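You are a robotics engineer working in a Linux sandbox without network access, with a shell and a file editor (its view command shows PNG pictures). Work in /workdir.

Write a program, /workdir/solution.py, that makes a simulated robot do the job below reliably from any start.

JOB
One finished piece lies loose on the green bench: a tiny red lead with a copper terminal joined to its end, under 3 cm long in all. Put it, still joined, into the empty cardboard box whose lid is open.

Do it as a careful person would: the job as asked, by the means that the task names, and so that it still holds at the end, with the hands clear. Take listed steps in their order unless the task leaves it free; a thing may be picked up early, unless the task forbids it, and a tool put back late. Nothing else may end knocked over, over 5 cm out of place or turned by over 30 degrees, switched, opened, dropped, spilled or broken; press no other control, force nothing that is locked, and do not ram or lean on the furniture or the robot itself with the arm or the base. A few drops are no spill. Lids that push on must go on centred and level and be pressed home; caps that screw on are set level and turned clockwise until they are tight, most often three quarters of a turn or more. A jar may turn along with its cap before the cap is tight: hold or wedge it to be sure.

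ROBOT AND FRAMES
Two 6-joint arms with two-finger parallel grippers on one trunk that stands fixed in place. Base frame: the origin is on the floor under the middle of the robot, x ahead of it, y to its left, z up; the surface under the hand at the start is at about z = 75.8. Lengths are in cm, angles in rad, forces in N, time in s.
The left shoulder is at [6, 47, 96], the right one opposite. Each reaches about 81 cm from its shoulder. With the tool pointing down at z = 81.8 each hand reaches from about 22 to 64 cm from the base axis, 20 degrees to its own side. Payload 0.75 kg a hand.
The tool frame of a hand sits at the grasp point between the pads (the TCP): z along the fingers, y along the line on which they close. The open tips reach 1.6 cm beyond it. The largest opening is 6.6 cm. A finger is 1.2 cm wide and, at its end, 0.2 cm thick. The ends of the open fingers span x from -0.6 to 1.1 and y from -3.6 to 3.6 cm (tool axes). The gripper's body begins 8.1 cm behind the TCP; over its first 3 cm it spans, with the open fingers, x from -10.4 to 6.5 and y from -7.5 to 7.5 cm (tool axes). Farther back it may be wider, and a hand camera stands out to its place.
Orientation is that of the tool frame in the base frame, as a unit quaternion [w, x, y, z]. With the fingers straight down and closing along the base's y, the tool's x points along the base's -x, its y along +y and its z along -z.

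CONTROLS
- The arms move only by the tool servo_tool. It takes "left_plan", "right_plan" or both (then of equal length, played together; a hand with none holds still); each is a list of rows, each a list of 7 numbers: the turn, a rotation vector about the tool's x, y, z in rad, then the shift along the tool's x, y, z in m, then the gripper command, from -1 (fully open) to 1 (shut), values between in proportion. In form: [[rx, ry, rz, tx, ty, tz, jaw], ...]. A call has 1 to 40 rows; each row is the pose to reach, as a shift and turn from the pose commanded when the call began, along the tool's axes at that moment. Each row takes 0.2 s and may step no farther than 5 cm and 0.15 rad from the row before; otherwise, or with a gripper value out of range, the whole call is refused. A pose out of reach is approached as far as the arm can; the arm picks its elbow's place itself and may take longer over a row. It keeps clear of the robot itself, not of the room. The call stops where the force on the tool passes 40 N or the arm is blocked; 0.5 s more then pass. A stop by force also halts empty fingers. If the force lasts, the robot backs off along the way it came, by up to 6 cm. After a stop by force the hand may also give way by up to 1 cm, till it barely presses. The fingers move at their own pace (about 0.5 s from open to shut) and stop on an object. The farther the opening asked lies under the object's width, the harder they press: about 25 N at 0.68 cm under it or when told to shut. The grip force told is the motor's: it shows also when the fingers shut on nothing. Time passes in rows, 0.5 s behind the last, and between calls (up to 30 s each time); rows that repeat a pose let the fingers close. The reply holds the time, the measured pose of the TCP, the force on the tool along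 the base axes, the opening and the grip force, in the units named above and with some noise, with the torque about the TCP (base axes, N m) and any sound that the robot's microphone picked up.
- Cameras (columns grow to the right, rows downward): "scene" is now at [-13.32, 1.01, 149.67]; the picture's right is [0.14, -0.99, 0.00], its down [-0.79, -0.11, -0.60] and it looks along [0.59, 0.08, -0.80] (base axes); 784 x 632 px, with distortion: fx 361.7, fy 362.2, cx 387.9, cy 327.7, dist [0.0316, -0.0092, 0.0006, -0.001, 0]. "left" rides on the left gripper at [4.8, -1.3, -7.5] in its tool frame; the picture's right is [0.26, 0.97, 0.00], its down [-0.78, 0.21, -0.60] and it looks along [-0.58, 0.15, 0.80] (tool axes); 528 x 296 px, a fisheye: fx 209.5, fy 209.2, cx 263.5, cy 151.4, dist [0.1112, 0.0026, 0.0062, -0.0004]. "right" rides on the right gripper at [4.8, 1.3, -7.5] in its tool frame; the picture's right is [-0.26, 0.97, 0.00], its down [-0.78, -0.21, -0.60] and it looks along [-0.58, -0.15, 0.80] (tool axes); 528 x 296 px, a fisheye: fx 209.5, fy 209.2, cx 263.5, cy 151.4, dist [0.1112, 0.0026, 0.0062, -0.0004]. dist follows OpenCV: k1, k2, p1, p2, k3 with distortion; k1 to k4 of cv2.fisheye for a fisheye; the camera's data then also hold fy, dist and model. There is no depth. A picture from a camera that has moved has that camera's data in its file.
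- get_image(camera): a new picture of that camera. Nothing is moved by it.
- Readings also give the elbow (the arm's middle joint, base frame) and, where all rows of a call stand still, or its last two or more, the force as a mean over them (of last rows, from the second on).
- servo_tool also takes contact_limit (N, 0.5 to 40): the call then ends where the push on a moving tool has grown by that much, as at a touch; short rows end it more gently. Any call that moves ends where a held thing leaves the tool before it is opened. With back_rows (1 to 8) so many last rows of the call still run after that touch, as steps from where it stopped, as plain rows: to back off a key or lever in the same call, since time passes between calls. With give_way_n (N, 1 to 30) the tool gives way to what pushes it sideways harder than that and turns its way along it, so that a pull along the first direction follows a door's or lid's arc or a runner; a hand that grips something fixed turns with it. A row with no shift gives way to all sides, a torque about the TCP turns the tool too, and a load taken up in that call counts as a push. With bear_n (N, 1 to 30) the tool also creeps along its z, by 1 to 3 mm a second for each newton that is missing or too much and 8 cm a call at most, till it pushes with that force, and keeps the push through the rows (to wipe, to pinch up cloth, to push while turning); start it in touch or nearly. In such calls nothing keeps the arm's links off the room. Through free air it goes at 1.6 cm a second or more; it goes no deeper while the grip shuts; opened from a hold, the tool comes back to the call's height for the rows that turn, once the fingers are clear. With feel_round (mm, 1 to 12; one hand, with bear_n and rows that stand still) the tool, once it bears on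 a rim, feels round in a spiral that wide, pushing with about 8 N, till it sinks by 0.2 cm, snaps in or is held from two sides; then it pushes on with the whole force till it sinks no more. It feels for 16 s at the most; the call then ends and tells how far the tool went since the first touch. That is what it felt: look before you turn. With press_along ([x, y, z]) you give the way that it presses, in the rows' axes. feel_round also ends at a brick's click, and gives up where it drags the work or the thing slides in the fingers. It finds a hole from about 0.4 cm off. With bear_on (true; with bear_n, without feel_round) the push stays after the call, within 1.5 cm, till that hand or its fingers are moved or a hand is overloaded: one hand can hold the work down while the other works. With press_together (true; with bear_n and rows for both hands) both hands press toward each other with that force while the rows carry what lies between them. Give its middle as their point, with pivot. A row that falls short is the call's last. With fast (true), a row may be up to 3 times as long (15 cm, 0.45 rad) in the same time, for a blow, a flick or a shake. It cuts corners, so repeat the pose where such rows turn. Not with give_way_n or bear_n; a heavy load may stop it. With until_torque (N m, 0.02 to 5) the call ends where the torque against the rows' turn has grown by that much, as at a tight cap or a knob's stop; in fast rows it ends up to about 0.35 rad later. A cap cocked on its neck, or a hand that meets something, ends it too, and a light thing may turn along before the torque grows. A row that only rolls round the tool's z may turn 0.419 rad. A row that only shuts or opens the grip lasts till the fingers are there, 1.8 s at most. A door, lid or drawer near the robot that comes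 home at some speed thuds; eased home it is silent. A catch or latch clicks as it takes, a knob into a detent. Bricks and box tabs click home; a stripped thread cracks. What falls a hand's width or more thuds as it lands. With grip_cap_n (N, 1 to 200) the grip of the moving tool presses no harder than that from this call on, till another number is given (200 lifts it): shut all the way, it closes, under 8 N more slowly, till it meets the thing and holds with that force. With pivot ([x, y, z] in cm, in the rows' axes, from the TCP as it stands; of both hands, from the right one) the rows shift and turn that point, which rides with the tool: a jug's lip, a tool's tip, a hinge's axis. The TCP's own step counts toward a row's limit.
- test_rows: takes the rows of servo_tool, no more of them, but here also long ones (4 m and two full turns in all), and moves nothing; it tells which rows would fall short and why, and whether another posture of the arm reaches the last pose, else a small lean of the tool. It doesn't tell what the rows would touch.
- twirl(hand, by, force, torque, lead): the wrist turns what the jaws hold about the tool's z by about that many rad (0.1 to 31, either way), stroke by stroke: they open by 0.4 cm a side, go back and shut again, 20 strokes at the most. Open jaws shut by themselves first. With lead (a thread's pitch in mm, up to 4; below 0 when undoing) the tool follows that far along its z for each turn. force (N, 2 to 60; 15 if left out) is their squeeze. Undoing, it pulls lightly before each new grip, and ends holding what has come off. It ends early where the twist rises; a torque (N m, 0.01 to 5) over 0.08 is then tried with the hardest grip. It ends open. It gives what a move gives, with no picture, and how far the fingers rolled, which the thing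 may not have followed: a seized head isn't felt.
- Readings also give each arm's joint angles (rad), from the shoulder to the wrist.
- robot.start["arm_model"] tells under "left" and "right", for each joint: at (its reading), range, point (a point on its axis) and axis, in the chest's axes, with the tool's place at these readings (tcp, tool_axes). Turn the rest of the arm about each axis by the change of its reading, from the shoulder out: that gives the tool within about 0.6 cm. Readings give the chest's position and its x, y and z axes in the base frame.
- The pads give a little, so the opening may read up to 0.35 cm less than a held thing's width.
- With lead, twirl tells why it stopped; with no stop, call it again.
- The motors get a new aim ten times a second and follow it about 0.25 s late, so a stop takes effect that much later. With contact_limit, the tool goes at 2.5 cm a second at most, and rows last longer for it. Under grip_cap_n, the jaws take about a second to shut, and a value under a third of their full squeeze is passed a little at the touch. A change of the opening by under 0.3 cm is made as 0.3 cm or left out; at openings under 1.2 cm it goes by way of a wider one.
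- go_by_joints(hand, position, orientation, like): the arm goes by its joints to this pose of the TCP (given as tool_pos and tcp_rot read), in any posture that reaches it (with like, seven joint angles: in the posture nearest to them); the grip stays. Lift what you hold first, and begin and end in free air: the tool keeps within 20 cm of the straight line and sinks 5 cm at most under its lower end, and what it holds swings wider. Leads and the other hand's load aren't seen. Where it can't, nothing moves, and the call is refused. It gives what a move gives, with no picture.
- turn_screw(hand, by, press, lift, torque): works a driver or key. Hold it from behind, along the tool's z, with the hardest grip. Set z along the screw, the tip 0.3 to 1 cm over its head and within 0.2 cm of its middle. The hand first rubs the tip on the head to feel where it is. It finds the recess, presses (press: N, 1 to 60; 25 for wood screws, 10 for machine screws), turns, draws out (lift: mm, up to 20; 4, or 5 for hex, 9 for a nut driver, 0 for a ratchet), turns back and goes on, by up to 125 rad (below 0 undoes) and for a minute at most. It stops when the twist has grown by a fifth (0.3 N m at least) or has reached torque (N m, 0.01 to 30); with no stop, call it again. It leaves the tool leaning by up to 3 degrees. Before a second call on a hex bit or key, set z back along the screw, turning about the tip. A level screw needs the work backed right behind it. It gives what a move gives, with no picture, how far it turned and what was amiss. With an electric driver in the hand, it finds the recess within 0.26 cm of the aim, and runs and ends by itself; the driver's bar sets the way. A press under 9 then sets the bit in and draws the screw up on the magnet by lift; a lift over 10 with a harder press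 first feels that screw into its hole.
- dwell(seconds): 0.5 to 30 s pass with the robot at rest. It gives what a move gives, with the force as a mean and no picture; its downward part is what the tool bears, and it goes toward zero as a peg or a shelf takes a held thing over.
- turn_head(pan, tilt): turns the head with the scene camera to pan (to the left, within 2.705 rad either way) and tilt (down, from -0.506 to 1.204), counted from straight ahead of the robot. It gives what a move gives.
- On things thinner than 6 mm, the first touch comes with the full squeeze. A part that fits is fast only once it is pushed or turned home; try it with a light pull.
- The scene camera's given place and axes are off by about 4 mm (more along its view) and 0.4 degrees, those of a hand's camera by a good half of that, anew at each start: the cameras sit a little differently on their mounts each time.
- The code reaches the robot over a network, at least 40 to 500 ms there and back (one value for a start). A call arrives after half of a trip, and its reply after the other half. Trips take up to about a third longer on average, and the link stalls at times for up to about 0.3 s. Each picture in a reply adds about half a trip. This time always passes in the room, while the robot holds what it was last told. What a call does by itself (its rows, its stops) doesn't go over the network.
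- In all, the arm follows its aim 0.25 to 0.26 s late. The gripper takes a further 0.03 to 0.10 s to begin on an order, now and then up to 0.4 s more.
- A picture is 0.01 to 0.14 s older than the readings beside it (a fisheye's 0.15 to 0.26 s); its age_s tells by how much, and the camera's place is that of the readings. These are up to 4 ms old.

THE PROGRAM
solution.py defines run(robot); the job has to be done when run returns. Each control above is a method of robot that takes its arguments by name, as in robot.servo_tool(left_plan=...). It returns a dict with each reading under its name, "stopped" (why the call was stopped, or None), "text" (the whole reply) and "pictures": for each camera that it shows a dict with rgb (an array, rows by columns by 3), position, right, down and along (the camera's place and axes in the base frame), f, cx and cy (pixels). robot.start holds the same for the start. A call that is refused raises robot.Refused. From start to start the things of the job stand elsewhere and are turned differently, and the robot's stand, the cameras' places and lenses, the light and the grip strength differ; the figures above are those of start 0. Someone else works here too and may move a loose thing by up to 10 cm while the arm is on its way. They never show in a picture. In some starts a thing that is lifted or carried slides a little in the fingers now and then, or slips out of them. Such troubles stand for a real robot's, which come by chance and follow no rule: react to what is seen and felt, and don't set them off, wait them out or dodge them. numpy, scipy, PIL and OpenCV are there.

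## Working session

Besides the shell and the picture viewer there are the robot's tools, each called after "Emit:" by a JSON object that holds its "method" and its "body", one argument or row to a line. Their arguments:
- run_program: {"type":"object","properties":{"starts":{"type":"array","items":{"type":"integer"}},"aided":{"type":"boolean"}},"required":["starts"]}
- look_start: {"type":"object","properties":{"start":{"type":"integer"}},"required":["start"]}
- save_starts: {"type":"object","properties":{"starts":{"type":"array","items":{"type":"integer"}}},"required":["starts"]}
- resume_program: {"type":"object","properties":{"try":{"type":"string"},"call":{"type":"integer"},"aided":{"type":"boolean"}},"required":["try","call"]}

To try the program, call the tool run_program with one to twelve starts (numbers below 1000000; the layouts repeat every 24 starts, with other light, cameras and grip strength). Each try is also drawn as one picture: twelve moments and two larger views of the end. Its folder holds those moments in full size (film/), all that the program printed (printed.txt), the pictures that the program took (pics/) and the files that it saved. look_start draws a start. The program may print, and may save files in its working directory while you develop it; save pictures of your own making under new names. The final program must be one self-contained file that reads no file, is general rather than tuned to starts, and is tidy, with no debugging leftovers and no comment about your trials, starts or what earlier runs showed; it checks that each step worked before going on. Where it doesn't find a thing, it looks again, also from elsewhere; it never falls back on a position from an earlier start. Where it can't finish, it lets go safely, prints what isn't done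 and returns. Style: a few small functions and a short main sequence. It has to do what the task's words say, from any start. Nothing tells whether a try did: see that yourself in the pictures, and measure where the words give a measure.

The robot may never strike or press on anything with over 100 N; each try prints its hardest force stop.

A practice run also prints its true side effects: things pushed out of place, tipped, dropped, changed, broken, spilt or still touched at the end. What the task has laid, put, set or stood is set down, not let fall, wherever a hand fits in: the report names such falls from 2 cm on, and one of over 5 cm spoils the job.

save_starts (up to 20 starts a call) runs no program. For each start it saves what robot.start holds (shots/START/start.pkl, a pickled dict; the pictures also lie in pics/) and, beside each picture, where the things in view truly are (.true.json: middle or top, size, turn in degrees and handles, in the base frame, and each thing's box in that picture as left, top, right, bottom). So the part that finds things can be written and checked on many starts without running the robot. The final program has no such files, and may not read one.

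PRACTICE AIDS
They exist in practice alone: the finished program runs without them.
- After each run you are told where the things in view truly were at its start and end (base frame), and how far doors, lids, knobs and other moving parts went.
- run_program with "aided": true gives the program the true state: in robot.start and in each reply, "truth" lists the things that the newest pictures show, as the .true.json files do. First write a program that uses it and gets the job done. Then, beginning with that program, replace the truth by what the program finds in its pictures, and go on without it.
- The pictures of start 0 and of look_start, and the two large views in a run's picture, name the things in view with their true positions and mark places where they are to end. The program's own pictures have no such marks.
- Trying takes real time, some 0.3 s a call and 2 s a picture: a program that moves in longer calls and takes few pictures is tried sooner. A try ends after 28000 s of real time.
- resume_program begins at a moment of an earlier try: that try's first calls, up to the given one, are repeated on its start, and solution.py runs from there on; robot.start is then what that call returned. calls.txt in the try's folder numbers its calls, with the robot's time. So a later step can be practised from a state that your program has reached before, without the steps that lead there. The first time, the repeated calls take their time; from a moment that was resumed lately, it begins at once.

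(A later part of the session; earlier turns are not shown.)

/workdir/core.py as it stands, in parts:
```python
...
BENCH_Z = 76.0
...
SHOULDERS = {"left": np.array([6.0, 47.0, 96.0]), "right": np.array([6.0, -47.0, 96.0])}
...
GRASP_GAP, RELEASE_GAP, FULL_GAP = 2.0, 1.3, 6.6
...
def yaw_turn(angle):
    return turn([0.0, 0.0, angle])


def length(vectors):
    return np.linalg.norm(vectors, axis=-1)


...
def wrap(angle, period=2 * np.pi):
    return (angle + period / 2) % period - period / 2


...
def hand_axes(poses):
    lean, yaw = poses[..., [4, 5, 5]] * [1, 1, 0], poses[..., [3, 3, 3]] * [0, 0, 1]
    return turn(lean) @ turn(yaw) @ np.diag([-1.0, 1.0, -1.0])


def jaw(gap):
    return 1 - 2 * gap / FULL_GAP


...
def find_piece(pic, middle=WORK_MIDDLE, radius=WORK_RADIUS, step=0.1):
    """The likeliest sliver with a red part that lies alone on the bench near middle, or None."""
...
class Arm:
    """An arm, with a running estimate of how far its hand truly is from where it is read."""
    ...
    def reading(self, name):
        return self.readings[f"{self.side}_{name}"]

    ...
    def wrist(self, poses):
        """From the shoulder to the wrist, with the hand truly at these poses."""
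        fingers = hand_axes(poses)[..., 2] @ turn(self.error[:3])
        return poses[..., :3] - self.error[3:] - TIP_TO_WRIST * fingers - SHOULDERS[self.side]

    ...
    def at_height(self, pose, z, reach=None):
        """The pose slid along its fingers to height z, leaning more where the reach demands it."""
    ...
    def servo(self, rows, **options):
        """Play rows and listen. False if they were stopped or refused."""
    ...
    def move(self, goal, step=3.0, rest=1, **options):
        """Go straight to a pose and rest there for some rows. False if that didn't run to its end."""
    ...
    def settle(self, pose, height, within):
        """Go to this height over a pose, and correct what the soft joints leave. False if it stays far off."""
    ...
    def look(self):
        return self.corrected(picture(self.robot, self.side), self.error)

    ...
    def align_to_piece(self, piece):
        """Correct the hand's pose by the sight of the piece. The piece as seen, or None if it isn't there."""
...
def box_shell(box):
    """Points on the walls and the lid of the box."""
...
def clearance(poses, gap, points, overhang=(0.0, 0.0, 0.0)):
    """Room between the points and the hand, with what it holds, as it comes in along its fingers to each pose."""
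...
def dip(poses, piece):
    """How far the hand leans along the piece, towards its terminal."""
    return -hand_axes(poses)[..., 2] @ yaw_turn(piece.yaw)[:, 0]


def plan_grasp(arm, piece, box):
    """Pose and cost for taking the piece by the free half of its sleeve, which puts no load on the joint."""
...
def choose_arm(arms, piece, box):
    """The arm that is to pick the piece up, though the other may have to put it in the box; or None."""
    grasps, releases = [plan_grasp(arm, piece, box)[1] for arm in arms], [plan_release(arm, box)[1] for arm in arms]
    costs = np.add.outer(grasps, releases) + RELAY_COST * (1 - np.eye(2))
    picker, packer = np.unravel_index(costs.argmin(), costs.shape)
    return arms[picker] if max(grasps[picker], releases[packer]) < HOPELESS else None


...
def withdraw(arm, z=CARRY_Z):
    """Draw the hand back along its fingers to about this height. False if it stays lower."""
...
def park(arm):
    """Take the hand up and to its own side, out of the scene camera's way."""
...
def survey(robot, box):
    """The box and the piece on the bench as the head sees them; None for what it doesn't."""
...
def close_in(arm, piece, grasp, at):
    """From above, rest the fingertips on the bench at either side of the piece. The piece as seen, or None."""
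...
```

View /workdir/v/a.png

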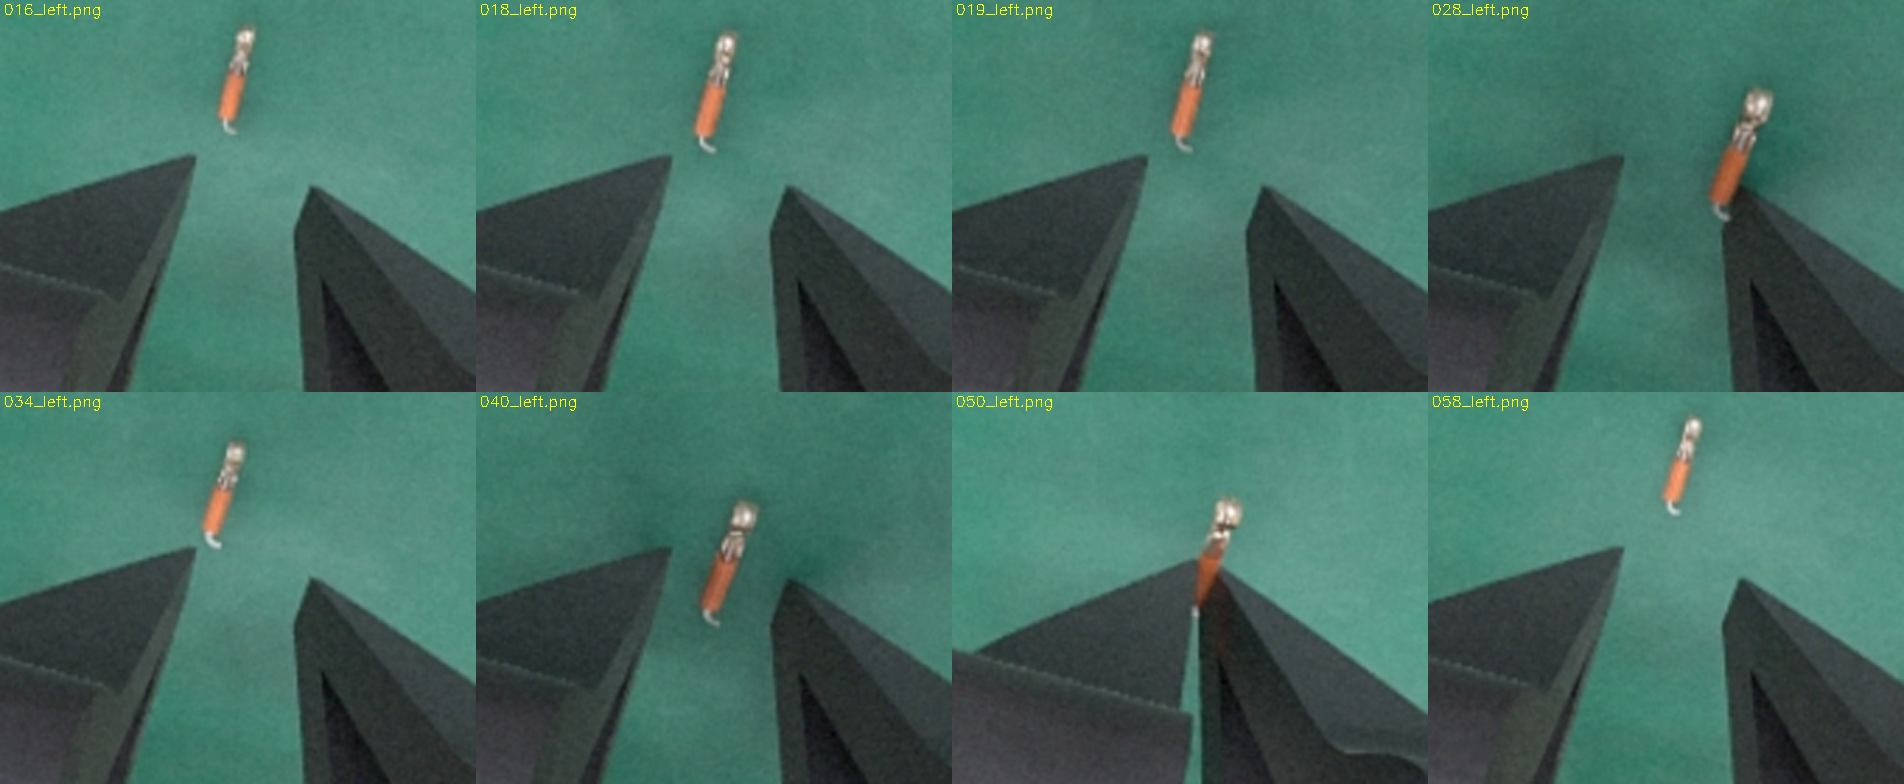

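```bash
cd /workdir && for r in 012 013 014 015 016 017 018 019 020 021 022 023 024; do for d in runs/${r}_*; do echo "$d $(wc -l < $d/printed.txt) $(ls $d | tr '\n' ' ')"; done; done | cut -c1-120; head -c 1500 runs/019_*/printed.txt | cut -c1-220 | head -60
```

```text
runs/012_start3 25 calls.txt film film.png pics printed.txt solution.py 
runs/013_start3 12 calls.txt film film.png pics printed.txt solution.py 
runs/014_start3 9 calls.txt film film.png pics printed.txt solution.py 
runs/015_start3 10 calls.txt film film.png pics printed.txt solution.py 
runs/016_start3 14 calls.txt film film.png pics printed.txt solution.py 
runs/017_start1 11 calls.txt film film.png log.pkl pics printed.txt solution.py 
runs/017_start11 12 calls.txt film film.png log.pkl pics printed.txt solution.py 
runs/017_start13 12 calls.txt film film.png log.pkl pics printed.txt solution.py 
runs/017_start3 12 calls.txt film film.png log.pkl pics printed.txt solution.py 
runs/017_start6 12 calls.txt film film.png log.pkl pics printed.txt solution.py 
runs/018_start1 11 calls.txt film film.png log.pkl pics printed.txt solution.py 
runs/018_start11 9 calls.txt film film.png log.pkl pics printed.txt solution.py 
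runs/018_start13 12 calls.txt film film.png log.pkl pics printed.txt solution.py 
runs/018_start3 12 calls.txt film film.png log.pkl pics printed.txt solution.py 
runs/018_start6 6 calls.txt film film.png log.pkl pics printed.txt solution.py 
runs/019_start1 11 calls.txt film film.png log.pkl pics printed.txt solution.py 
runs/019_start11 9 calls.txt film film.png log.pkl pics printed.txt solution.py 
runs/019_start13 12 calls.txt film film.png log.pkl pics printed.txt solution.py 
runs/019_start3 12 calls.txt film film.png log.pkl pics printed.txt solution.py 
runs/019_start6 6 calls.txt film film.png log.pkl pics printed.txt solution.py 
runs/020_start0 3 calls.txt film film.png log.pkl pics printed.txt solution.py trace.txt 
runs/020_start1 3 calls.txt film film.png log.pkl pics printed.txt solution.py trace.txt 
runs/020_start11 3 calls.txt film film.png log.pkl pics printed.txt solution.py trace.txt 
runs/020_start16 5 calls.txt film film.png log.pkl pics printed.txt solution.py trace.txt 
runs/020_start18 3 calls.txt film film.png log.pkl pics printed.txt solution.py trace.txt 
runs/020_start2 3 calls.txt film film.png log.pkl pics printed.txt solution.py trace.txt 
runs/020_start20 6 calls.txt film film.png log.pkl pics printed.txt solution.py trace.txt 
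runs/020_start23 3 calls.txt film film.png log.pkl pics printed.txt solution.py trace.txt 
runs/020_start5 3 calls.txt film film.png log.pkl pics printed.txt solution.py trace.txt 
runs/020_start6 5 calls.txt film film.png log.pkl pics printed.txt solution.py trace.txt 
runs/020_start8 3 calls.txt film film.png log.pkl pics printed.txt solution.py trace.txt 
runs/020_start9 8 calls.txt film film.png log.pkl pics printed.txt solution.py trace.txt 
runs/021_start20 3 calls.txt film film.png printed.txt solution.py 
runs/022_start20 3 calls.txt film film.png pics printed.txt solution.py 
runs/023_start20 3 calls.txt film film.png pics printed.txt solution.py 
runs/024_start20 6 calls.txt film film.png pics printed.txt solution.py 
==> runs/019_start1/printed.txt <==
0 r at -0.56/-0.30 skew 179 dip 26 side -0 to 0.00 gap 0.26 F 9/9 dz -0.02 z 79.1 |-|-|-|-
1 r at -0.41/-0.10 skew 175 dip 25 side 2 to 0.00 gap 0.28 F 9/9 dz 0.03 z 79.3 |-|-|-|-
2 r at -0.56/-0.37 skew 174 dip 28 side 3 to 0.00 gap 0.28 F 9/8 dz -0.02 z 79.3 |-|-|-|-
3 r at -0.34/0.02 skew -176 dip 27 side -2 to 0.00 gap 0.26 F 12/13 dz -0.03 z 79.2 |-|-|-|-
4 r at -0.46/-0.40 skew 174 dip 27 side 3 to 0.00 gap 0.26 F 8/9 dz 0.14 z 79.3 |-|-|-|-
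5 r at -0.18/-0.32 skew 174 dip 27 side 4 to 0.00 gap 0.26 F 7/8 dz -0.05 z 79.3 |-|-|-|-
6 r at -0.48/-0.26 skew -175 dip 23 side -1 to 0.00 gap 0.25 F 8/9 dz -0.01 z 79.4 |-|-|-|-
7 r at -0.60/0.04 skew -177 dip 27 side -0 to 0.00 gap 0.26 F 12/12 dz -0.03 z 79.3 |-|-|-|-
8 r at -0.11/0.35 skew 172 dip 24 side 5 to 0.00 gap 0.28 F 9/9 dz -0.10 z 79.5 |-|pop|-|-
9 r at -0.62/0.16 skew 172 dip 23 side 4 to 0.00 gap 0.28 F 7/8 dz -0.04 z 79.5 |-|-|-|-
lost

==> runs/019_start11/printed.txt <==
0 r at -0.06/0.24 skew -180 dip 24 side -0 to 0.00 gap 0.28 F 9/9 dz -0.00 z 79.1 |-|-|-|-
1 r at -0.31/0.03 skew 174 dip 22 side 2 to 0.00 gap 0.28 F 8/8 dz -0.05 z 79.2 |-|-|-|-
2 r at -0.39/-0.23 skew 172 dip 22 side 3 to 0.00 gap 0.28 F 8/8 dz 0.02 z 79.3 |-|-|-|-
3 r at -0.34/-0.00 skew -176 dip 21 side -2 to 0.00 gap 0.28 F 8/8 dz -0.02 z 79.2 |-|-|-|-
4 r at -0.56/0.08 skew -178 dip 28 side -0 to 0.00 gap 0.25 F 11/12 dz 0.02 z 79.1 |-|-|-|-
5 r at -0.41/-0.36 skew 176 dip 23 side 2 to 0.00 gap 0.28 F 9/9 dz -0.05 z 79.1 |-|-|-|-
6 r at -0.03/0.55 skew 179 dip 25 side 1 to 0.00 gap 0.28 F 8/8 dz 0.01 z 79.2 |-|-|-|-
7 r at -0.53/-0.51 skew -178 dip 21 side -0 to 0.00 gap 0.00 F 4/4 dz -0.02 z 76.2 |-|-|-|-
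8 r at -0.37/0.25 skew 3 dip 25 side 0 to 0.00 gap 0.28 F 8/8 dz -0.04 z 78.7 |-|-|-|-

==> runs/019_start13/printed.txt <==
0 r at -0.38/-0.04 skew 177 dip 6 side 1 to 0.00 gap 0.34 F 9/9 dz -0.01 z 79.3 |-|-|-|-
1 r at -0.37/-0.56 skew 180 dip 6 side 2 to 0.00 gap 0.36 F 10/9 dz -0.03 z 79.3 |-|-|-|-
2 r at -0.16/-0.46 skew -178 dip 6 side 1 to 0.00 gap 0.29 F 6/6 dz -0.01 z 79.3 |-|-|-|-
3 r at -0.25/0.04 skew -171 dip 5 side 2 to 0.00 gap 0.29 F 8/8 dz -0.01 z 79.3 |-|-|-|-
4 r at -0.47/0.03 skew -180 dip 6 side 1 to 0.00 gap 0.29 F 8/9 dz -0.02 z 79.4 |-|-|-|-
5 r at -0.41/-0.24 skew 176 dip 6 side 2 to 0.00 gap 0.29 F 8/9 dz -0.00 z 79.4 |-|-|-|-
6 r at -0.48/0.28 skew 179 dip 6 side 2 to 0.00 gap 0.29 F 8/8 dz -0.02 z 79.4 |-|-|-|-
7 r at -0.02/0.01 skew 176 dip 6 side 2 to 0.00 gap 0.24 F 13/12 dz -0.01 z 79.5 |-|-|-|-
8 r at -0.49/-0.03 skew 174 dip 5 side 1 to 0.00 gap 0.29 F 7/7 dz 0.02 z 79.4 |-|-|-|-
9 r at -0.01/-0.13 skew 179 dip 6 side 1 to 0.00 gap 0.29 F 6/6 dz -0.02 z 79.3 |-|-|-|-
10 r at -0.28/-0.05 skew 176 dip 6 side 2 to 0.00 gap 0.29 F 8/8 dz -0.03 z 79.2 |-|-|-|-
11 r at -0.31/0.05 skew 175 dip 6 side 1 to 0.00 gap 0.29 F 8/8 dz 0.01 z 79.3 |-|-|-|-

==> runs/019_start3/printed.txt <==
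0 l at -0.74/0.64 skew -178 dip 23 side -3 to 0.00 gap 0.32 F 7/8 dz -0.03 z 78.5 |-|-|-|-
1 l at -0.54/0.17 skew 1 dip 21 side -1 to 0.00 gap 0.28 F 8/8 dz 0.01 z 78.6 |-|-|-|-
2 l at -0.28/-0.00 skew 4 dip 26 side 2 to 0.00 gap 0.00 F 0/0 dz -0.08 z 76.2 |-|-|-|-
3 l at 0.78/-0.22 skew 1 dip 26 side -1 to 0.00 gap 0.00 F 2/2 dz -0.11 z 76.2 |-|-|-|-
4 l at 0.89/0.29 skew 6 dip 27 side 2 to 0.00 gap 0.00 F 6/6 dz -0.01 z 76.2 |-|-|-|-
5 l at -0.55/0.55 skew -4 dip 21 side -1 to 0.00 gap 0.00 F 3/3 dz -0.02 z 76.2 |-|-|-|-
6 l at -0.42/-0.04 skew 16 dip 4 side 4 to 0.00 gap 0.28 F 8/8 dz -0.06 z 78.6 |-|-|-|-
7 l at -0.01/0.25 skew 1 dip 3 side 3 to 0.00 gap 0.28 F 8/8 dz -0.06 z 78.8 |-|-|-|-
8 l at -0.13/-0.01 skew -10 dip 3 side 4 to 0.00 gap 0.28 F 10/10 dz -0.10 z 78.7 |-|-|-|-
9 l at -0.54/-0.37 skew 6 dip 3 side 5 to 0.00 gap 0.36 F 8/8 dz -0.07 z 78.4 |-|-|-|-
10 l at -0.09/-0.24 skew 6 dip 2 side 5 to 0.00 gap 0.28 F 9/8 dz -0.07 z 78.8 |-|-|-|-
11 l at -0.53/-0.12 skew -1 dip 1 side 5 to 0.00 gap 0.28 F 9/8 dz -0.05 z 78.6 |-|-|-|-

==> runs/019_start6/printed.txt <==
0 r at -0.46/0.28 skew -177 dip 6 side 1 to 0.00 gap 0.32 F 10/9 dz 0.01 z 78.4 |-|-|-|-
1 r at -0.63/-0.05 skew -175 dip 6 side 2 to 0.00 gap 0.30 F 9/9 dz -0.00 z 78.4 |-|-|-|-
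2 r at -0.47/0.09 skew -170 dip 6 side 3 to 0.00 gap 0.36 F 6/5 dz -0.02 z 78.6 |-|-|-|-
3 r at -0.39/-0.30 skew -179 dip 6 side 3 to 0.00 gap 0.29 F 10/9 dz -0.01 z 78.4 |-|-|-|-
4 r at -0.62/0.09 skew -168 dip 6 side 4 to 0.00 gap 0.34 F 9/9 dz -0.04 z 78.7 |-|-|-|-
5 r at -0.40/0.18 skew -165 dip 6 side 4 to 0.00 gap 0.27 F 9/10 dz -0.07 z 79.0 |-|-|-|-
```

```bash
cd /workdir && for r in 013 014 015 016 017 018; do for d in runs/${r}_*; do echo "== $d"; cut -c1-150 $d/printed.txt; done; done
```

```text
== runs/013_start3
1.2 1.24 0.0 [34.01, -4.44, 77.72] [-6.7, -11.1, 4.4] None 103.7 []
[([32.1, -5.0, 76.3], 5.0, 87), ([33.2, -4.9, 76.2], 5.0, 87)]
0.85 0.88 0.1 [34.01, -4.42, 77.72] [-5.9, -9.7, 4.0] None 105.3 []
[([32.1, -5.0, 76.3], -74.0, 90), ([33.2, -4.7, 76.2], -75.0, 90)]
0.5 0.56 0.2 [34.11, -4.43, 77.73] [-0.7, 0.6, 5.4] None 107.4 []
[([32.0, -4.3, 76.3], -6.0, 87), ([33.1, -4.3, 76.2], -6.0, 87)]
0.18 0.28 16.4 [34.08, -4.48, 77.73] [-5.4, -9.4, 3.7] None 109.2 []
[([32.0, -4.4, 76.3], 17.0, 88), ([33.0, -4.4, 76.2], 18.0, 88)]
0.18 0.28 16.2 [32.89, -4.75, 81.71] [9.1, 13.4, -5.9] None 111.4 []
[([30.7, -4.7, 80.3], -29.0, 89), ([31.8, -4.7, 80.2], -30.0, 89)]
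0.28 16.0 [32.86, -4.77, 81.74] [8.1, 11.7, -6.7] None 113.0 []
[([30.7, -4.7, 80.3], -30.0, 89), ([31.8, -4.7, 80.2], -31.0, 89)]
== runs/014_start3
0.6 0.68 0.1 106.9
0.45 0.36 0.1 109.7
0.38 0.32 0.1 112.5
0.34 0.28 0.1 115.3
0.32 0.32 0.1 118.2
0.28 0.28 0.1 121.0
0.22 0.16 0.2 123.8
0.15 0.12 0.1 126.6
0.08 0.0 24.0 129.2
== runs/015_start3
0.3 0.36 3.2 105.0 [34.2, -4.49, 77.75] [1.9, 3.8, 4.2] None []
Traceback (most recent call last):
  File "solution.py", line 8, in run
    print('   ', r['right_finger_gap'], r['right_grasp_force'], [(x['centre'], x['yaw'], x['tilt']) for x in r['truth'] if 'joined' in x['name']])
                 ~^^^^^^^^^^^^^^^^^^^^
KeyError: 'right_finger_gap'
== runs/016_start3
0.3 0.52 0.0 104.5 [33.97, -4.63, 77.78] [2.2, 1.9, 0.7] stopped in row 1 (right hand): the force on the tool passed its limit at 72 N (the readings a
    [([28.1, 1.2, 76.1], -47.0, 90)]
0.25 0.24 0.1 107.4 [33.9, -4.58, 77.81] [-3.5, -6.2, 0.0] None []
    [([28.1, 1.2, 76.1], -47.0, 90)]
0.2 0.24 0.1 110.5 [33.89, -4.55, 77.83] [0.3, -0.3, 0.8] None []
    [([28.1, 1.2, 76.1], -47.0, 90)]
0.15 0.08 0.1 113.4 [33.93, -4.49, 77.82] [4.5, 8.5, 0.3] None []
    [([28.1, 1.2, 76.1], -47.0, 90)]
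0.25 0.2 0.1 116.3 [33.88, -4.52, 77.79] [-2.1, -4.0, -0.7] None []
    [([28.1, 1.2, 76.1], -47.0, 90)]
0.2 0.2 0.1 119.4 [33.91, -4.59, 77.83] [-3.6, -7.2, -1.1] None []
    [([28.1, 1.2, 76.1], -47.0, 90)]
0.15 0.2 0.1 122.5 [33.94, -4.56, 77.85] [-1.9, -3.4, 0.7] None []
    [([28.1, 1.2, 76.1], -47.0, 90)]
== runs/017_start1
0 r at 0.85/0.10 skew -178 dip 17 side -0 to 0.15 gap 0.28 F 5/6 dz -0.01 z 79.3 |-|pop|snap|-
1 r at 0.76/-0.20 skew -177 dip 6 side -0 to 0.20 gap 0.31 F 4/4 dz 0.00 z 79.2 |-|-|-|-
2 r at 0.45/0.01 skew -174 dip 5 side -1 to 0.15 gap 0.30 F 6/6 dz 0.01 z 79.2 |-|-|-|-
3 r at 0.99/-0.15 skew 174 dip -0 side -0 to 0.15 gap 0.38 F 26/11 dz -0.00 z 79.0 |-|-|-|-
4 r at 0.99/0.23 skew -180 dip 17 side -0 to 0.20 gap 1.01 F 0/9 dz -0.01 z 79.2 |-|-|pop|-
5 r at 0.69/0.11 skew -173 dip 6 side -1 to 0.20 gap 0.23 F 26/26 dz 0.00 z 79.4 |-|-|-|-
6 r at 0.77/0.08 skew -178 dip 6 side -0 to 0.20 gap 0.23 F 26/26 dz 0.01 z 79.4 |-|-|-|-
7 r at 0.69/-0.09 skew -178 dip 17 side -1 to 0.20 gap 0.24 F 1/1 dz 0.02 z 76.2 |-|-|-|-
sep 1.5842979517754865
8 r at 0.38/0.03 skew -172 dip 0 side 0 to 0.15 gap 0.30 F 4/4 dz -0.01 z 79.1 |-|-|-|-
lost
== runs/017_start11
0 r at 0.50/-0.20 skew 174 dip -0 side 0 to 0.20 gap 0.28 F 5/7 dz -0.00 z 79.0 |-|-|-|-
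1 r at 0.77/-0.20 skew -178 dip -0 side -0 to 0.15 gap 0.30 F 8/8 dz 0.01 z 78.9 |-|-|-|-
2 r at 0.39/-0.14 skew 173 dip 11 side 1 to 0.15 gap 0.30 F 8/8 dz 0.00 z 79.2 |-|-|-|-
3 r at 0.76/-0.07 skew 174 dip 0 side 0 to 0.20 gap 0.30 F 4/4 dz -0.01 z 78.9 |-|-|-|-
4 r at 0.27/0.17 skew -173 dip -0 side -1 to 0.20 gap 0.30 F 5/5 dz -0.01 z 79.1 |-|-|-|-
5 r at 0.41/0.06 skew 177 dip 11 side 1 to 0.20 gap 0.25 F 33/4 dz -0.00 z 79.0 |-|-|pop|STOP  the held thing left the tool; the commanded pose 
6 r at 0.82/0.15 skew 175 dip -0 side -0 to 0.20 gap 0.30 F 6/6 dz 0.01 z 79.1 |-|-|-|-
7 r at 0.64/0.23 skew -172 dip 6 side -1 to 0.20 gap 0.30 F 4/4 dz -0.01 z 78.9 |-|-|-|-
8 r at 0.48/-0.04 skew 178 dip 6 side 0 to 0.15 gap 0.30 F 6/6 dz 0.00 z 79.0 |-|-|-|-
9 r at 0.27/0.02 skew 175 dip -6 side -0 to 0.20 gap 0.30 F 4/4 dz 0.02 z 78.8 |-|-|-|-
10 r at 0.96/-0.19 skew -177 dip 11 side -0 to 0.15 gap 0.30 F 7/7 dz 0.01 z 79.0 |-|-|-|-
11 r at 0.54/0.06 skew -169 dip -0 side 0 to 0.15 gap 0.30 F 8/8 dz 0.02 z 79.0 |-|-|-|-
== runs/017_start13
0 r at 1.22/0.16 skew -179 dip 6 side 1 to 0.15 gap 0.29 F 8/8 dz -0.01 z 79.4 |-|-|-|-
1 r at 0.67/-0.31 skew 177 dip 6 side 1 to 0.20 gap 0.29 F 5/5 dz -0.03 z 79.4 |-|-|-|-
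2 r at 0.80/-0.24 skew 172 dip 12 side 3 to 0.20 gap 0.29 F 6/6 dz -0.02 z 79.3 |-|-|pop|-
3 r at 0.43/-0.16 skew -179 dip 6 side 1 to 0.15 gap 0.79 F 0/6 dz -0.03 z 79.3 |-|-|-|-
4 r at 1.02/0.29 skew -178 dip 6 side 1 to 0.15 gap 0.29 F 7/8 dz -0.01 z 79.1 |-|-|-|-
5 r at 0.32/-0.26 skew 179 dip -0 side 1 to 0.15 gap 0.29 F 9/8 dz -0.00 z 79.2 |-|-|-|-
6 r at 1.16/0.14 skew -175 dip 5 side 1 to 0.15 gap 0.29 F 8/8 dz -0.02 z 79.0 |-|-|-|-
7 r at 0.46/-0.24 skew -176 dip 6 side 1 to 0.20 gap 1.01 F 0/5 dz -0.00 z 79.1 |-|-|-|-
8 r at 0.74/-0.25 skew 178 dip -5 side 2 to 0.20 gap 0.31 F 3/4 dz -0.02 z 79.0 |-|-|-|-
9 r at 0.31/-0.23 skew -171 dip 6 side 2 to 0.15 gap 0.29 F 6/6 dz 0.01 z 79.2 |-|-|-|-
10 r at 0.83/-0.33 skew -176 dip -6 side 3 to 0.20 gap 0.24 F 34/34 dz -0.02 z 79.0 |-|-|-|-
11 r at 0.91/0.41 skew -173 dip -6 side 4 to 0.15 gap 0.41 F 10/11 dz -0.02 z 78.9 |-|-|-|-
== runs/017_start3
0 r at 1.43/-0.24 skew -174 dip 10 side -3 to 0.20 gap 0.28 F 5/5 dz -0.03 z 79.2 |-|-|-|-
1 r at 0.26/-0.24 skew -170 dip 11 side -4 to 0.20 gap 0.24 F 33/33 dz -0.00 z 79.1 |-|-|-|-
2 r at 0.40/-0.16 skew 169 dip 6 side 0 to 0.15 gap 0.28 F 7/7 dz -0.00 z 79.3 |-|-|-|-
3 r at 0.94/-0.48 skew -176 dip 11 side -2 to 0.15 gap 0.28 F 7/6 dz -0.00 z 79.3 |-|pop|-|snap
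4 r at 0.16/0.02 skew -177 dip 11 side -1 to 0.20 gap 0.32 F 5/4 dz -0.00 z 79.3 |-|-|-|-
5 r at 0.38/-0.06 skew 178 dip 6 side -0 to 0.20 gap 0.32 F 6/5 dz 0.03 z 79.1 |-|-|-|-
6 r at 0.74/-0.37 skew 172 dip -0 side 0 to 0.15 gap 0.80 F 0/6 dz -0.00 z 79.2 |-|-|-|-
7 r at 0.88/-0.32 skew -180 dip 11 side 0 to 0.15 gap 0.28 F 7/8 dz -0.04 z 79.1 |-|-|-|pop,snap
8 r at 0.04/-0.05 skew 177 dip 0 side 0 to 0.20 gap 0.32 F 4/4 dz -0.00 z 79.1 |-|-|-|-
9 r at 0.82/-0.40 skew 177 dip 6 side 1 to 0.20 gap 0.32 F 6/6 dz -0.02 z 79.3 |-|-|-|-
10 r at 0.48/-0.33 skew 176 dip 17 side 2 to 0.20 gap 0.28 F 5/2 dz -0.01 z 79.1 |-|-|pop|snap
11 r at 0.36/-0.48 skew 176 dip -0 side 0 to 0.20 gap 0.28 F 5/4 dz -0.00 z 78.9 |-|-|-|-
== runs/017_start6
0 r at 0.36/-0.32 skew -178 dip -6 side 2 to 0.15 gap 0.30 F 5/6 dz -0.05 z 78.9 |-|-|-|-
1 r at 0.41/0.00 skew -175 dip 5 side 2 to 0.20 gap 0.36 F 2/4 dz -0.03 z 78.6 |-|-|-|-
2 r at 0.97/0.12 skew -178 dip -0 side 2 to 0.15 gap 0.34 F 4/6 dz -0.01 z 78.7 |-|-|-|-
3 r at 0.35/-0.06 skew 174 dip 6 side 2 to 0.20 gap 0.38 F 2/4 dz -0.02 z 78.6 |-|-|pop|-
4 r at 0.53/-0.28 skew -175 dip -6 side 3 to 0.20 gap 0.30 F 5/5 dz -0.03 z 78.4 |-|-|-|-
5 r at 0.71/-0.14 skew -171 dip 6 side 3 to 0.20 gap 0.30 F 4/4 dz -0.00 z 78.3 |-|-|-|-
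6 r at 0.53/0.02 skew -179 dip 6 side 5 to 0.20 gap 0.30 F 5/4 dz -0.07 z 79.1 |-|-|-|-
7 r at 0.51/0.12 skew -180 dip 6 side 4 to 0.20 gap 0.30 F 5/5 dz -0.05 z 78.8 |-|-|-|-
8 r at 0.03/-0.16 skew 179 dip -5 side 3 to 0.20 gap 0.32 F 2/27 dz -0.05 z 78.2 |-|-|-|-
9 r at 1.07/0.13 skew 178 dip 5 side 4 to 0.15 gap 0.27 F 5/6 dz -0.04 z 78.6 |-|-|-|-
10 r at 1.15/-0.33 skew 178 dip 6 side 5 to 0.15 gap 0.29 F 4/5 dz -0.04 z 78.8 |-|-|-|-
11 r at 0.25/-0.28 skew -178 dip 6 side 5 to 0.20 gap 0.30 F 4/4 dz -0.04 z 78.7 |-|-|-|-
== runs/018_start1
0 r at 1.37/0.08 skew 172 dip 0 side 0 to 0.20 gap 0.29 F 4/4 dz -0.00 z 79.1 |-|-|-|-
1 r at 1.39/-0.12 skew -179 dip 0 side 0 to 0.20 gap 0.29 F 3/3 dz -0.01 z 79.1 |-|-|-|-
2 r at 1.70/-0.10 skew -179 dip 0 side -0 to 0.20 gap 0.24 F 17/16 dz 0.03 z 78.9 |-|-|-|-
3 r at 1.31/0.14 skew -175 dip 17 side -2 to 0.20 gap 0.25 F 14/14 dz -0.01 z 79.3 |-|-|-|-
4 r at 1.25/-0.20 skew 174 dip -0 side 0 to 0.20 gap 0.46 F 4/4 dz 0.00 z 79.1 |-|-|-|-
5 r at 1.62/0.05 skew 177 dip 11 side 1 to 0.20 gap 0.23 F 26/26 dz -0.01 z 79.2 |-|-|-|-
6 r at 1.18/0.15 skew -178 dip 0 side -0 to 0.20 gap 0.26 F 26/3 dz 0.02 z 79.0 |-|-|-|-
7 r at 1.11/0.45 skew -178 dip 6 side -0 to 0.20 gap 0.28 F 11/11 dz 0.01 z 79.2 |-|pop|snap|-
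8 r at 1.53/0.32 skew -172 dip 11 side -2 to 0.20 gap 0.22 F 0/0 dz -0.02 z 76.2 |-|thud|-|-
sep 108.40890184851058
lost
== runs/018_start11
0 r at 1.40/0.13 skew -174 dip 0 side 0 to 0.20 gap 0.30 F 5/4 dz 0.03 z 79.2 |-|-|-|-
1 r at 1.30/-0.07 skew -179 dip -0 side 0 to 0.20 gap 0.30 F 5/0 dz 0.01 z 79.0 |-|-|-|-
2 r at 1.55/0.27 skew 171 dip 11 side 1 to 0.20 gap 0.25 F 16/16 dz -0.05 z 79.2 |-|-|-|-
3 r at 1.19/0.09 skew 174 dip -6 side -1 to 0.20 gap 0.28 F 12/12 dz 0.01 z 76.2 |-|pop|-|-
4 r at 1.35/-0.20 skew -171 dip 0 side 0 to 0.20 gap 0.35 F 2/3 dz -0.02 z 79.1 |-|-|-|-
5 r at 1.73/-0.33 skew 178 dip -0 side 0 to 0.20 gap 0.28 F 6/0 dz 0.01 z 79.0 |-|-|-|-
6 r at 1.61/0.02 skew 177 dip 11 side 0 to 0.20 gap 0.28 F 12/12 dz 0.02 z 76.2 |-|-|-|-
sep 1.5524174696260025
lost
== runs/018_start13
0 r at 1.06/-0.23 skew 180 dip -6 side 1 to 0.20 gap 0.29 F 6/6 dz 0.01 z 79.1 |-|-|-|-
1 r at 1.57/0.48 skew 180 dip 5 side 1 to 0.20 gap 0.26 F 13/12 dz -0.01 z 79.2 |-|-|-|-
2 r at 1.30/-0.13 skew -171 dip 0 side 1 to 0.20 gap 0.26 F 16/16 dz -0.03 z 79.3 |-|-|-|-
3 r at 1.91/0.17 skew -178 dip -0 side 1 to 0.20 gap 0.17 F 0/0 dz 0.00 z 76.2 |-|-|-|-
4 r at 1.48/0.11 skew 3 dip 17 side 3 to 0.20 gap 0.22 F 33/33 dz -0.03 z 77.9 |-|-|STOP  the held thing left the tool; the commanded pose |-
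5 r at 1.28/0.17 skew 6 dip 11 side 3 to 0.20 gap 0.24 F 14/14 dz 0.00 z 78.8 |-|-|pop,snap|-
6 r at 1.69/-0.08 skew 2 dip -6 side 2 to 0.20 gap 0.24 F 33/33 dz -0.00 z 79.3 |-|-|-|-
7 r at 1.36/0.17 skew -1 dip 5 side 2 to 0.20 gap 0.24 F 22/22 dz -0.01 z 78.9 |-|-|-|-
8 r at 1.55/0.09 skew -4 dip 6 side 1 to 0.20 gap 0.26 F 11/33 dz -0.01 z 77.3 |-|-|STOP  the held thing left the tool; the commanded pose |-
9 r at 1.87/-0.23 skew -8 dip -6 side 2 to 0.20 gap 0.22 F 0/0 dz 0.01 z 76.2 |-|pop, thud, thud, thud|-|-
sep 80.5738170871903
lost
== runs/018_start3
0 r at 1.48/-0.10 skew -175 dip 11 side -2 to 0.20 gap 0.20 F 33/33 dz -0.02 z 79.1 |-|STOP  the held thing left the tool; the commanded pose |-|-
1 r at 1.68/0.18 skew 177 dip 11 side -1 to 0.20 gap 0.20 F 33/33 dz 0.01 z 79.3 |-|-|-|STOP  the held thing left the tool; the commanded pose 
2 r at 1.28/-0.06 skew -173 dip 12 side -3 to 0.20 gap 0.24 F 13/13 dz -0.02 z 79.4 |-|-|-|-
3 r at 1.69/-0.06 skew 178 dip 5 side -1 to 0.20 gap 0.24 F 27/27 dz -0.01 z 79.4 |-|-|-|-
4 r at 1.71/-0.27 skew 178 dip 6 side -0 to 0.20 gap 0.32 F 1/33 dz -0.02 z 79.3 |-|-|-|-
5 r at 1.50/-0.27 skew -176 dip 6 side -1 to 0.20 gap 0.28 F 5/5 dz -0.02 z 79.4 |-|-|-|-
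6 r at 1.56/0.24 skew 166 dip 0 side -1 to 0.20 gap 0.24 F 33/33 dz -0.01 z 78.9 |-|-|-|STOP  the held thing left the tool; the commanded pose 
7 r at 1.47/0.39 skew 179 dip 5 side -1 to 0.20 gap 0.24 F 33/33 dz 0.01 z 79.1 |-|-|-|-
8 r at 1.59/0.22 skew 174 dip 17 side 2 to 0.20 gap 0.24 F 17/18 dz -0.05 z 79.7 |-|-|-|-
9 r at 1.62/0.38 skew -179 dip 5 side -2 to 0.20 gap 0.28 F 5/5 dz -0.04 z 78.9 |-|-|-|-
10 r at 1.75/0.22 skew -173 dip 11 side -2 to 0.20 gap 0.24 F 14/14 dz -0.04 z 79.1 |-|-|-|-
11 r at 1.43/0.38 skew 177 dip 6 side 0 to 0.20 gap 0.24 F 16/17 dz 0.00 z 79.1 |-|-|-|-
== runs/018_start6
0 r at 1.24/-0.29 skew -173 dip -0 side 2 to 0.20 gap 0.29 F 4/5 dz 0.00 z 78.3 |-|-|-|-
1 r at 1.56/0.08 skew -179 dip 6 side 2 to 0.20 gap 0.27 F 12/12 dz 0.01 z 78.5 |-|-|-|-
2 r at 1.69/0.04 skew -165 dip 11 side -0 to 0.20 gap 0.23 F 27/27 dz -0.04 z 76.2 |-|-|-|-
3 r at 1.87/-0.32 skew 178 dip 17 side 2 to 0.20 gap 0.30 F 5/0 dz 0.02 z 76.2 |-|-|STOP  the held thing left the tool; the commanded pose |-
4 r at 1.25/-0.24 skew 180 dip 7 side 5 to 0.20 gap 0.44 F 9/9 dz -0.05 z 76.2 |-|pop|-|-
sep 2.1118712081942896
```

```bash
cd /workdir && grep -n "grip_cap\|def close\|def set_fingers\|def grip" runs/017_start1/solution.py runs/018_start1/solution.py runs/019_start1/solution.py; sed -n '/^def run/,$p' runs/017_start1/solution.py | tail -42; cat runs/013_start3/solution.py | head -30; cat runs/014_start3/solution.py | head -20
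```

```text
runs/017_start1/solution.py:585:def close_in(arm, piece, grasp):
runs/017_start1/solution.py:613:    arm.move(arm.pose(), rest=4, then_gap=0, bear_n=TOUCH_N, grip_cap_n=GRIP_N)
runs/018_start1/solution.py:585:def close_in(arm, piece, grasp):
runs/018_start1/solution.py:613:    arm.move(arm.pose(), rest=4, then_gap=0, bear_n=TOUCH_N, grip_cap_n=GRIP_N)
runs/018_start1/solution.py:771:            arm.readings = robot.servo_tool(**{arm.side + '_plan': [[0] * 6 + [1 - 2 * g / 6.6] for g in steps]}, grip_cap_n=8)
runs/019_start1/solution.py:585:def close_in(arm, piece, grasp):
runs/019_start1/solution.py:613:    arm.move(arm.pose(), rest=4, then_gap=0, bear_n=TOUCH_N, grip_cap_n=GRIP_N)
runs/019_start1/solution.py:771:            arm.readings = robot.servo_tool(**{arm.side + '_plan': [[0] * 6 + [1 - 2 * g / 6.6] for g in steps]}, grip_cap_n=8)
            d, steps, lat, skew, dip = plan[k]
            arm.gap = GRASP_GAP
            piece = find_piece(arm.look(), piece.place, 5, 0.04)
            if not piece: break
            grasp, _ = plan_grasp(arm, piece, box)
            dirn = yaw_turn(piece.yaw)
            trial = grasp.copy(); trial[3] += skew; trial[4:] += (dip - hand_axes(grasp)[:, 2] @ -dirn[:, 0]) * dirn[:2, 1]
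            if length(arm.wrist(trial)) < 58 and clearance(trial[None], 2, box_shell(box))[0] > 1.8: grasp = trial
            grasp[:3] = along_piece(piece, d) + lat * dirn[:, 1]
            arm.settle(grasp, 2.5, 0.3)
            piece = find_piece(arm.look(), piece.place, 5, 0.04) or piece
            grasp[:3] = along_piece(piece, d) + lat * dirn[:, 1]
            arm.settle(grasp, 1.0, 0.2); touch_bench(arm, arm.pose())
            p0 = arm.look(); seen = find_piece(p0, piece.place, 5, 0.04) or piece
            pose = arm.pose(); ax = hand_axes(pose)
            off = (pose[:3] - seen.place) @ yaw_turn(seen.yaw)
            s0 = robot.take()
            arm.gap = steps[-1]
            arm.readings = robot.servo_tool(**{arm.side + '_plan': [[0] * 6 + [1 - 2 * g / 6.6] for g in steps]})
            s1 = robot.take(); g, f = arm.reading('finger_gap'), arm.reading('grasp_force'); dz = arm.pose()[2] - pose[2]
            p1 = arm.look()
            pose = arm.pose(); arm.unload(); arm.move(arm.at_height(pose, BENCH_Z + 3), step=1.5)
            p2 = arm.look(); z = robot.truth['lead']['centre'][2]; f2 = arm.reading('grasp_force')
            s2 = robot.take()
            for _ in range(2):
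                if arm.pose()[2] > BENCH_Z + 0.8: arm.move(arm.at_height(pose, BENCH_Z + 0.5), step=1.0)
            arm.gap = GRASP_GAP; arm.move(arm.pose(), rest=2)
            s3 = robot.take()
            arm.unload(); arm.move(arm.at_height(pose, BENCH_Z + 3.5), step=1.5)
            p3 = arm.look()
            dist = np.linalg.norm(np.subtract(robot.truth['terminal']['centre'], robot.truth['lead']['centre']))
            line = '%d %s at %.2f/%.2f skew %.0f dip %.0f side %.0f to %.2f gap %.2f F %.0f/%.0f dz %.2f z %.1f |%s|%s|%s|%s' % (k, arm.side[0], off[0], off[1], np.degrees(wrap(pose[3] - seen.yaw)), -np.degrees(ax[:, 2] @ yaw_turn(seen.yaw)[:, 0]), np.degrees(ax[2, 1]), steps[-1], g, f, f2, dz, z, s0, s1, s2, s3)
            print(line); k += 1
            log.append((line, d, off, 0, 0, (s0, s1, s2, s3), [p0, p1, p2, p3], arm.side))
            if abs(dist - 1.1) > 0.3 and z < 78: print('sep', dist)
        if k == len(plan): return
    finally:
        pickle.dump(log, open('log.pkl', 'wb'))

SEED = 0
def PLAN(rng):
    return [(rng.uniform(0.2, 1.1), (1.3, 0.9, 0.55, rng.choice([0.15, 0.2])), rng.uniform(-0.3, 0.3), rng.uniform(-0.15, 0.15), rng.choice([0, 0, 0.1, 0.2, 0.3, -0.1])) for i in range(12)]
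def run(robot):
    for g in (1.2, 0.85, 0.5, 0.18):
        r = robot.servo_tool(right_plan=[[0]*6 + [1 - 2 * g / 6.6]] * 3)
        print(g, r['right_finger_gap'], r['right_grasp_force'], r['right_tool_pos'], r['right_force'], r['stopped'], r['time'], [l for l in r['text'].split('\n') if 'heard' in l])
        r = robot.get_image(camera='right')
        print([(x['centre'], x['yaw'], x['tilt']) for x in r['truth'] if 'joined' in x['name']])
    r = robot.servo_tool(right_plan=[[0, 0, 0, 0, 0, -0.01 * k, 1 - 2 * g / 6.6] for k in range(1, 7)])
    print(g, r['right_finger_gap'], r['right_grasp_force'], r['right_tool_pos'], r['right_force'], r['stopped'], r['time'], [l for l in r['text'].split('\n') if 'heard' in l])
    r = robot.get_image(camera='right')
    print([(x['centre'], x['yaw'], x['tilt']) for x in r['truth'] if 'joined' in x['name']])
    r = robot.servo_tool(right_plan=[[0]*6 + [1]] * 3, grip_cap_n=10)
    print(r['right_finger_gap'], r['right_grasp_force'], r['right_tool_pos'], r['right_force'], r['stopped'], r['time'], [l for l in r['text'].split('\n') if 'heard' in l])
    r = robot.get_image(camera='right')
    print([(x['centre'], x['yaw'], x['tilt']) for x in r['truth'] if 'joined' in x['name']])
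def run(robot):
    j = lambda g: 1 - 2 * g / 6.6
    robot.servo_tool(right_plan=[[0, 0, 0, 0, 0, -0.01 * k, j(2)] for k in range(1, 7)], grip_cap_n=200)
    for g in (0.6, 0.45, 0.38, 0.34, 0.32, 0.28, 0.22, 0.15, 0.08):
        robot.servo_tool(right_plan=[[0]*6 + [j(1.5)]] * 2)
        r = robot.servo_tool(right_plan=[[0]*6 + [j(g)]] * 3)
        print(g, r['right_finger_gap'], r['right_grasp_force'], r['time'])
```

```bash
cd /workdir && cat > exp6_tail.py <<'E'


# ================================================================ closer experiment
import pickle
np.set_printoptions(suppress=True, precision=2, linewidth=200)
class _Proxy:
    def __init__(s, r): s.r = r; s.start = r.start; s.Refused = r.Refused; s.sounds = []; s.truth = {}; s.touches = 0
    def __getattr__(s, n):
        def call(**k):
            r = getattr(s.r, n)(**k)
            if 'truth' in r: s.truth = {x['name'].split()[-1]: x for x in r['truth'] or []}
            if r.get('heard'): s.sounds.append(r['heard'])
            if r.get('stopped'): s.sounds.append('STOP ' + r['stopped'][30:60])
            s.touches += 'bear_n' in k
            return r
        return call
    def take(s):
        x, s.sounds = s.sounds, []
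        return ','.join(x) or '-'
    def state(s):
        return [(s.truth[n]['tilt'], s.truth[n]['yaw'], s.truth[n]['centre']) if n in s.truth else None for n in ('terminal', 'lead')]

def run(robot):
    robot = _Proxy(robot)
    arms = [Arm(robot, side) for side in SHOULDERS]
    rng = np.random.default_rng(int(abs(robot.start['left_tool_pos'][0] * 1000 + robot.start['right_tool_pos'][1] * 100)) + SEED)
    log = []; lines = []; k = 0; home = None
    try:
      for attempt in range(5):
        for arm in arms: park(arm)
        box, piece = survey(robot, None)
        if not piece: lines.append('lost'); return
        arm = choose_arm(arms, piece, box)
        arm.gap = GRASP_GAP
        for height in (17, 11.0, 7.5):
            grasp, _ = plan_grasp(arm, piece, box)
            piece = arm.settle(grasp, height, 1.0) and arm.align_to_piece(piece)
            if not piece: lines.append('moved'); break
        while piece and k < CYCLES:
            name, calls, at, skew, dp, side = CHOOSE(rng, k)
            arm.gap = GRASP_GAP
            piece = find_piece(arm.look(), piece.place, 5, 0.04)
            if not piece: lines.append('unseen'); break
            home = piece.place if home is None else home
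            grasp, _ = plan_grasp(arm, piece, box)
            dirn = yaw_turn(piece.yaw)
            trial = grasp.copy(); trial[3] += skew
            trial[4:] = dp * dirn[:2, 1] + side * dirn[:2, 0]
            if length(arm.wrist(trial)) < 58.5 and clearance(trial[None], 2, box_shell(box))[0] > 1.5: grasp = trial
            robot.touches = 0
            arm.settle(grasp, 4.0, 1.0)
            piece = arm.align_to_piece(piece)
            seen = piece and close_in(arm, piece, grasp, at)
            if not seen: lines.append('close_in failed after %d touches' % robot.touches); break
            pose = arm.pose(); ax = hand_axes(pose); A = yaw_turn(seen.yaw); off = (pose[:3] - seen.place) @ A
            s0, st0 = robot.take(), robot.state()
            fr = []
            for gaps, opts in calls:
                arm.gap = gaps[-1]
                arm.servo([[0.0] * 6 + [jaw(g)] for g in gaps], **opts); fr.append('%.2f/%.0f' % (arm.reading('finger_gap'), arm.reading('grasp_force')))
            d2 = (arm.pose() - pose)[:3] @ A
            s1 = robot.take()
            withdraw(arm, BENCH_Z + 3)
            fr.append('> %.2f/%.0f' % (arm.reading('finger_gap'), arm.reading('grasp_force')))
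            p2 = arm.look(); s2, st2 = robot.take(), robot.state()
            back = pose.copy(); back[:2] += np.clip(home - seen.place, -1, 1)[:2]
            arm.settle(back, 2.0, 0.4)
            for _ in range(3):
                if arm.pose()[2] > BENCH_Z + 0.45: arm.move(arm.at_height(back, BENCH_Z + 0.2), step=0.7)
            arm.gap = RELEASE_GAP; arm.servo([[0.0] * 6 + [jaw(arm.gap)]] * 2, grip_cap_n=200)
            s3 = robot.take(); arm.gap = GRASP_GAP
            withdraw(arm, BENCH_Z + 5)
            lines.append('%d %s %s n%d at %.2f/%.2f sk %.0f dip %.0f side %.0f d %.2f %.2f %.2f %s tilt %s>%s bend %s z %s |%s|%s|%s|%s' % (k, name, arm.side[0], robot.touches, off[0], off[1], np.degrees(wrap(pose[3] - piece.yaw, np.pi)), np.degrees(dip(pose, seen)), np.degrees(ax[2, 1]), *d2, ' '.join(fr), st0[1] and st0[1][0], st2[1] and st2[1][0], '%d,%d' % (st2[0][0] - st2[1][0], st2[0][1] - st2[1][1]) if all(st2) else None, (st2[0] or st2[1] or [0, 0, [0, 0, 0]])[2][2], s0, s1, s2, s3))
            k += 1; log.append((lines[-1], p2))
            snd = [x for x in ','.join((s0, s1, s2, s3)).replace(' ', '').split(',') if x in ('pop', 'snap')]
            if snd[-1:] == ['pop']: return
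        if k == CYCLES: return
    finally:
        pickle.dump(log, open('log.pkl', 'wb')); open('lines.txt', 'w').write('\n'.join(lines) + '\n'); print(k, 'cycles')
E
cat > plan6.py <<'E'
SEED, CYCLES = 1, 14
_staged = lambda gaps, **o: [((g, g), o) for g in gaps]
_CLOSERS = {'S': _staged((1.3, 0.88, 0.46, 0, 0), grip_cap_n=8), 'G': _staged((1.3, 0.88, 0.5, 0.12)), 'H': [((1.3, 0.9, 0.55, 0.12), {})]}
def CHOOSE(rng, k):
    name = 'GHS'[k % 3]
    return name, _CLOSERS[name], rng.uniform(-0.05, 0.4), rng.uniform(-0.1, 0.1), rng.uniform(-0.04, 0.09), rng.uniform(-0.05, 0.05)
E
cat core.py exp6_tail.py plan6.py > solution.py; python -c "import solution"
```

```text
(no output)
```

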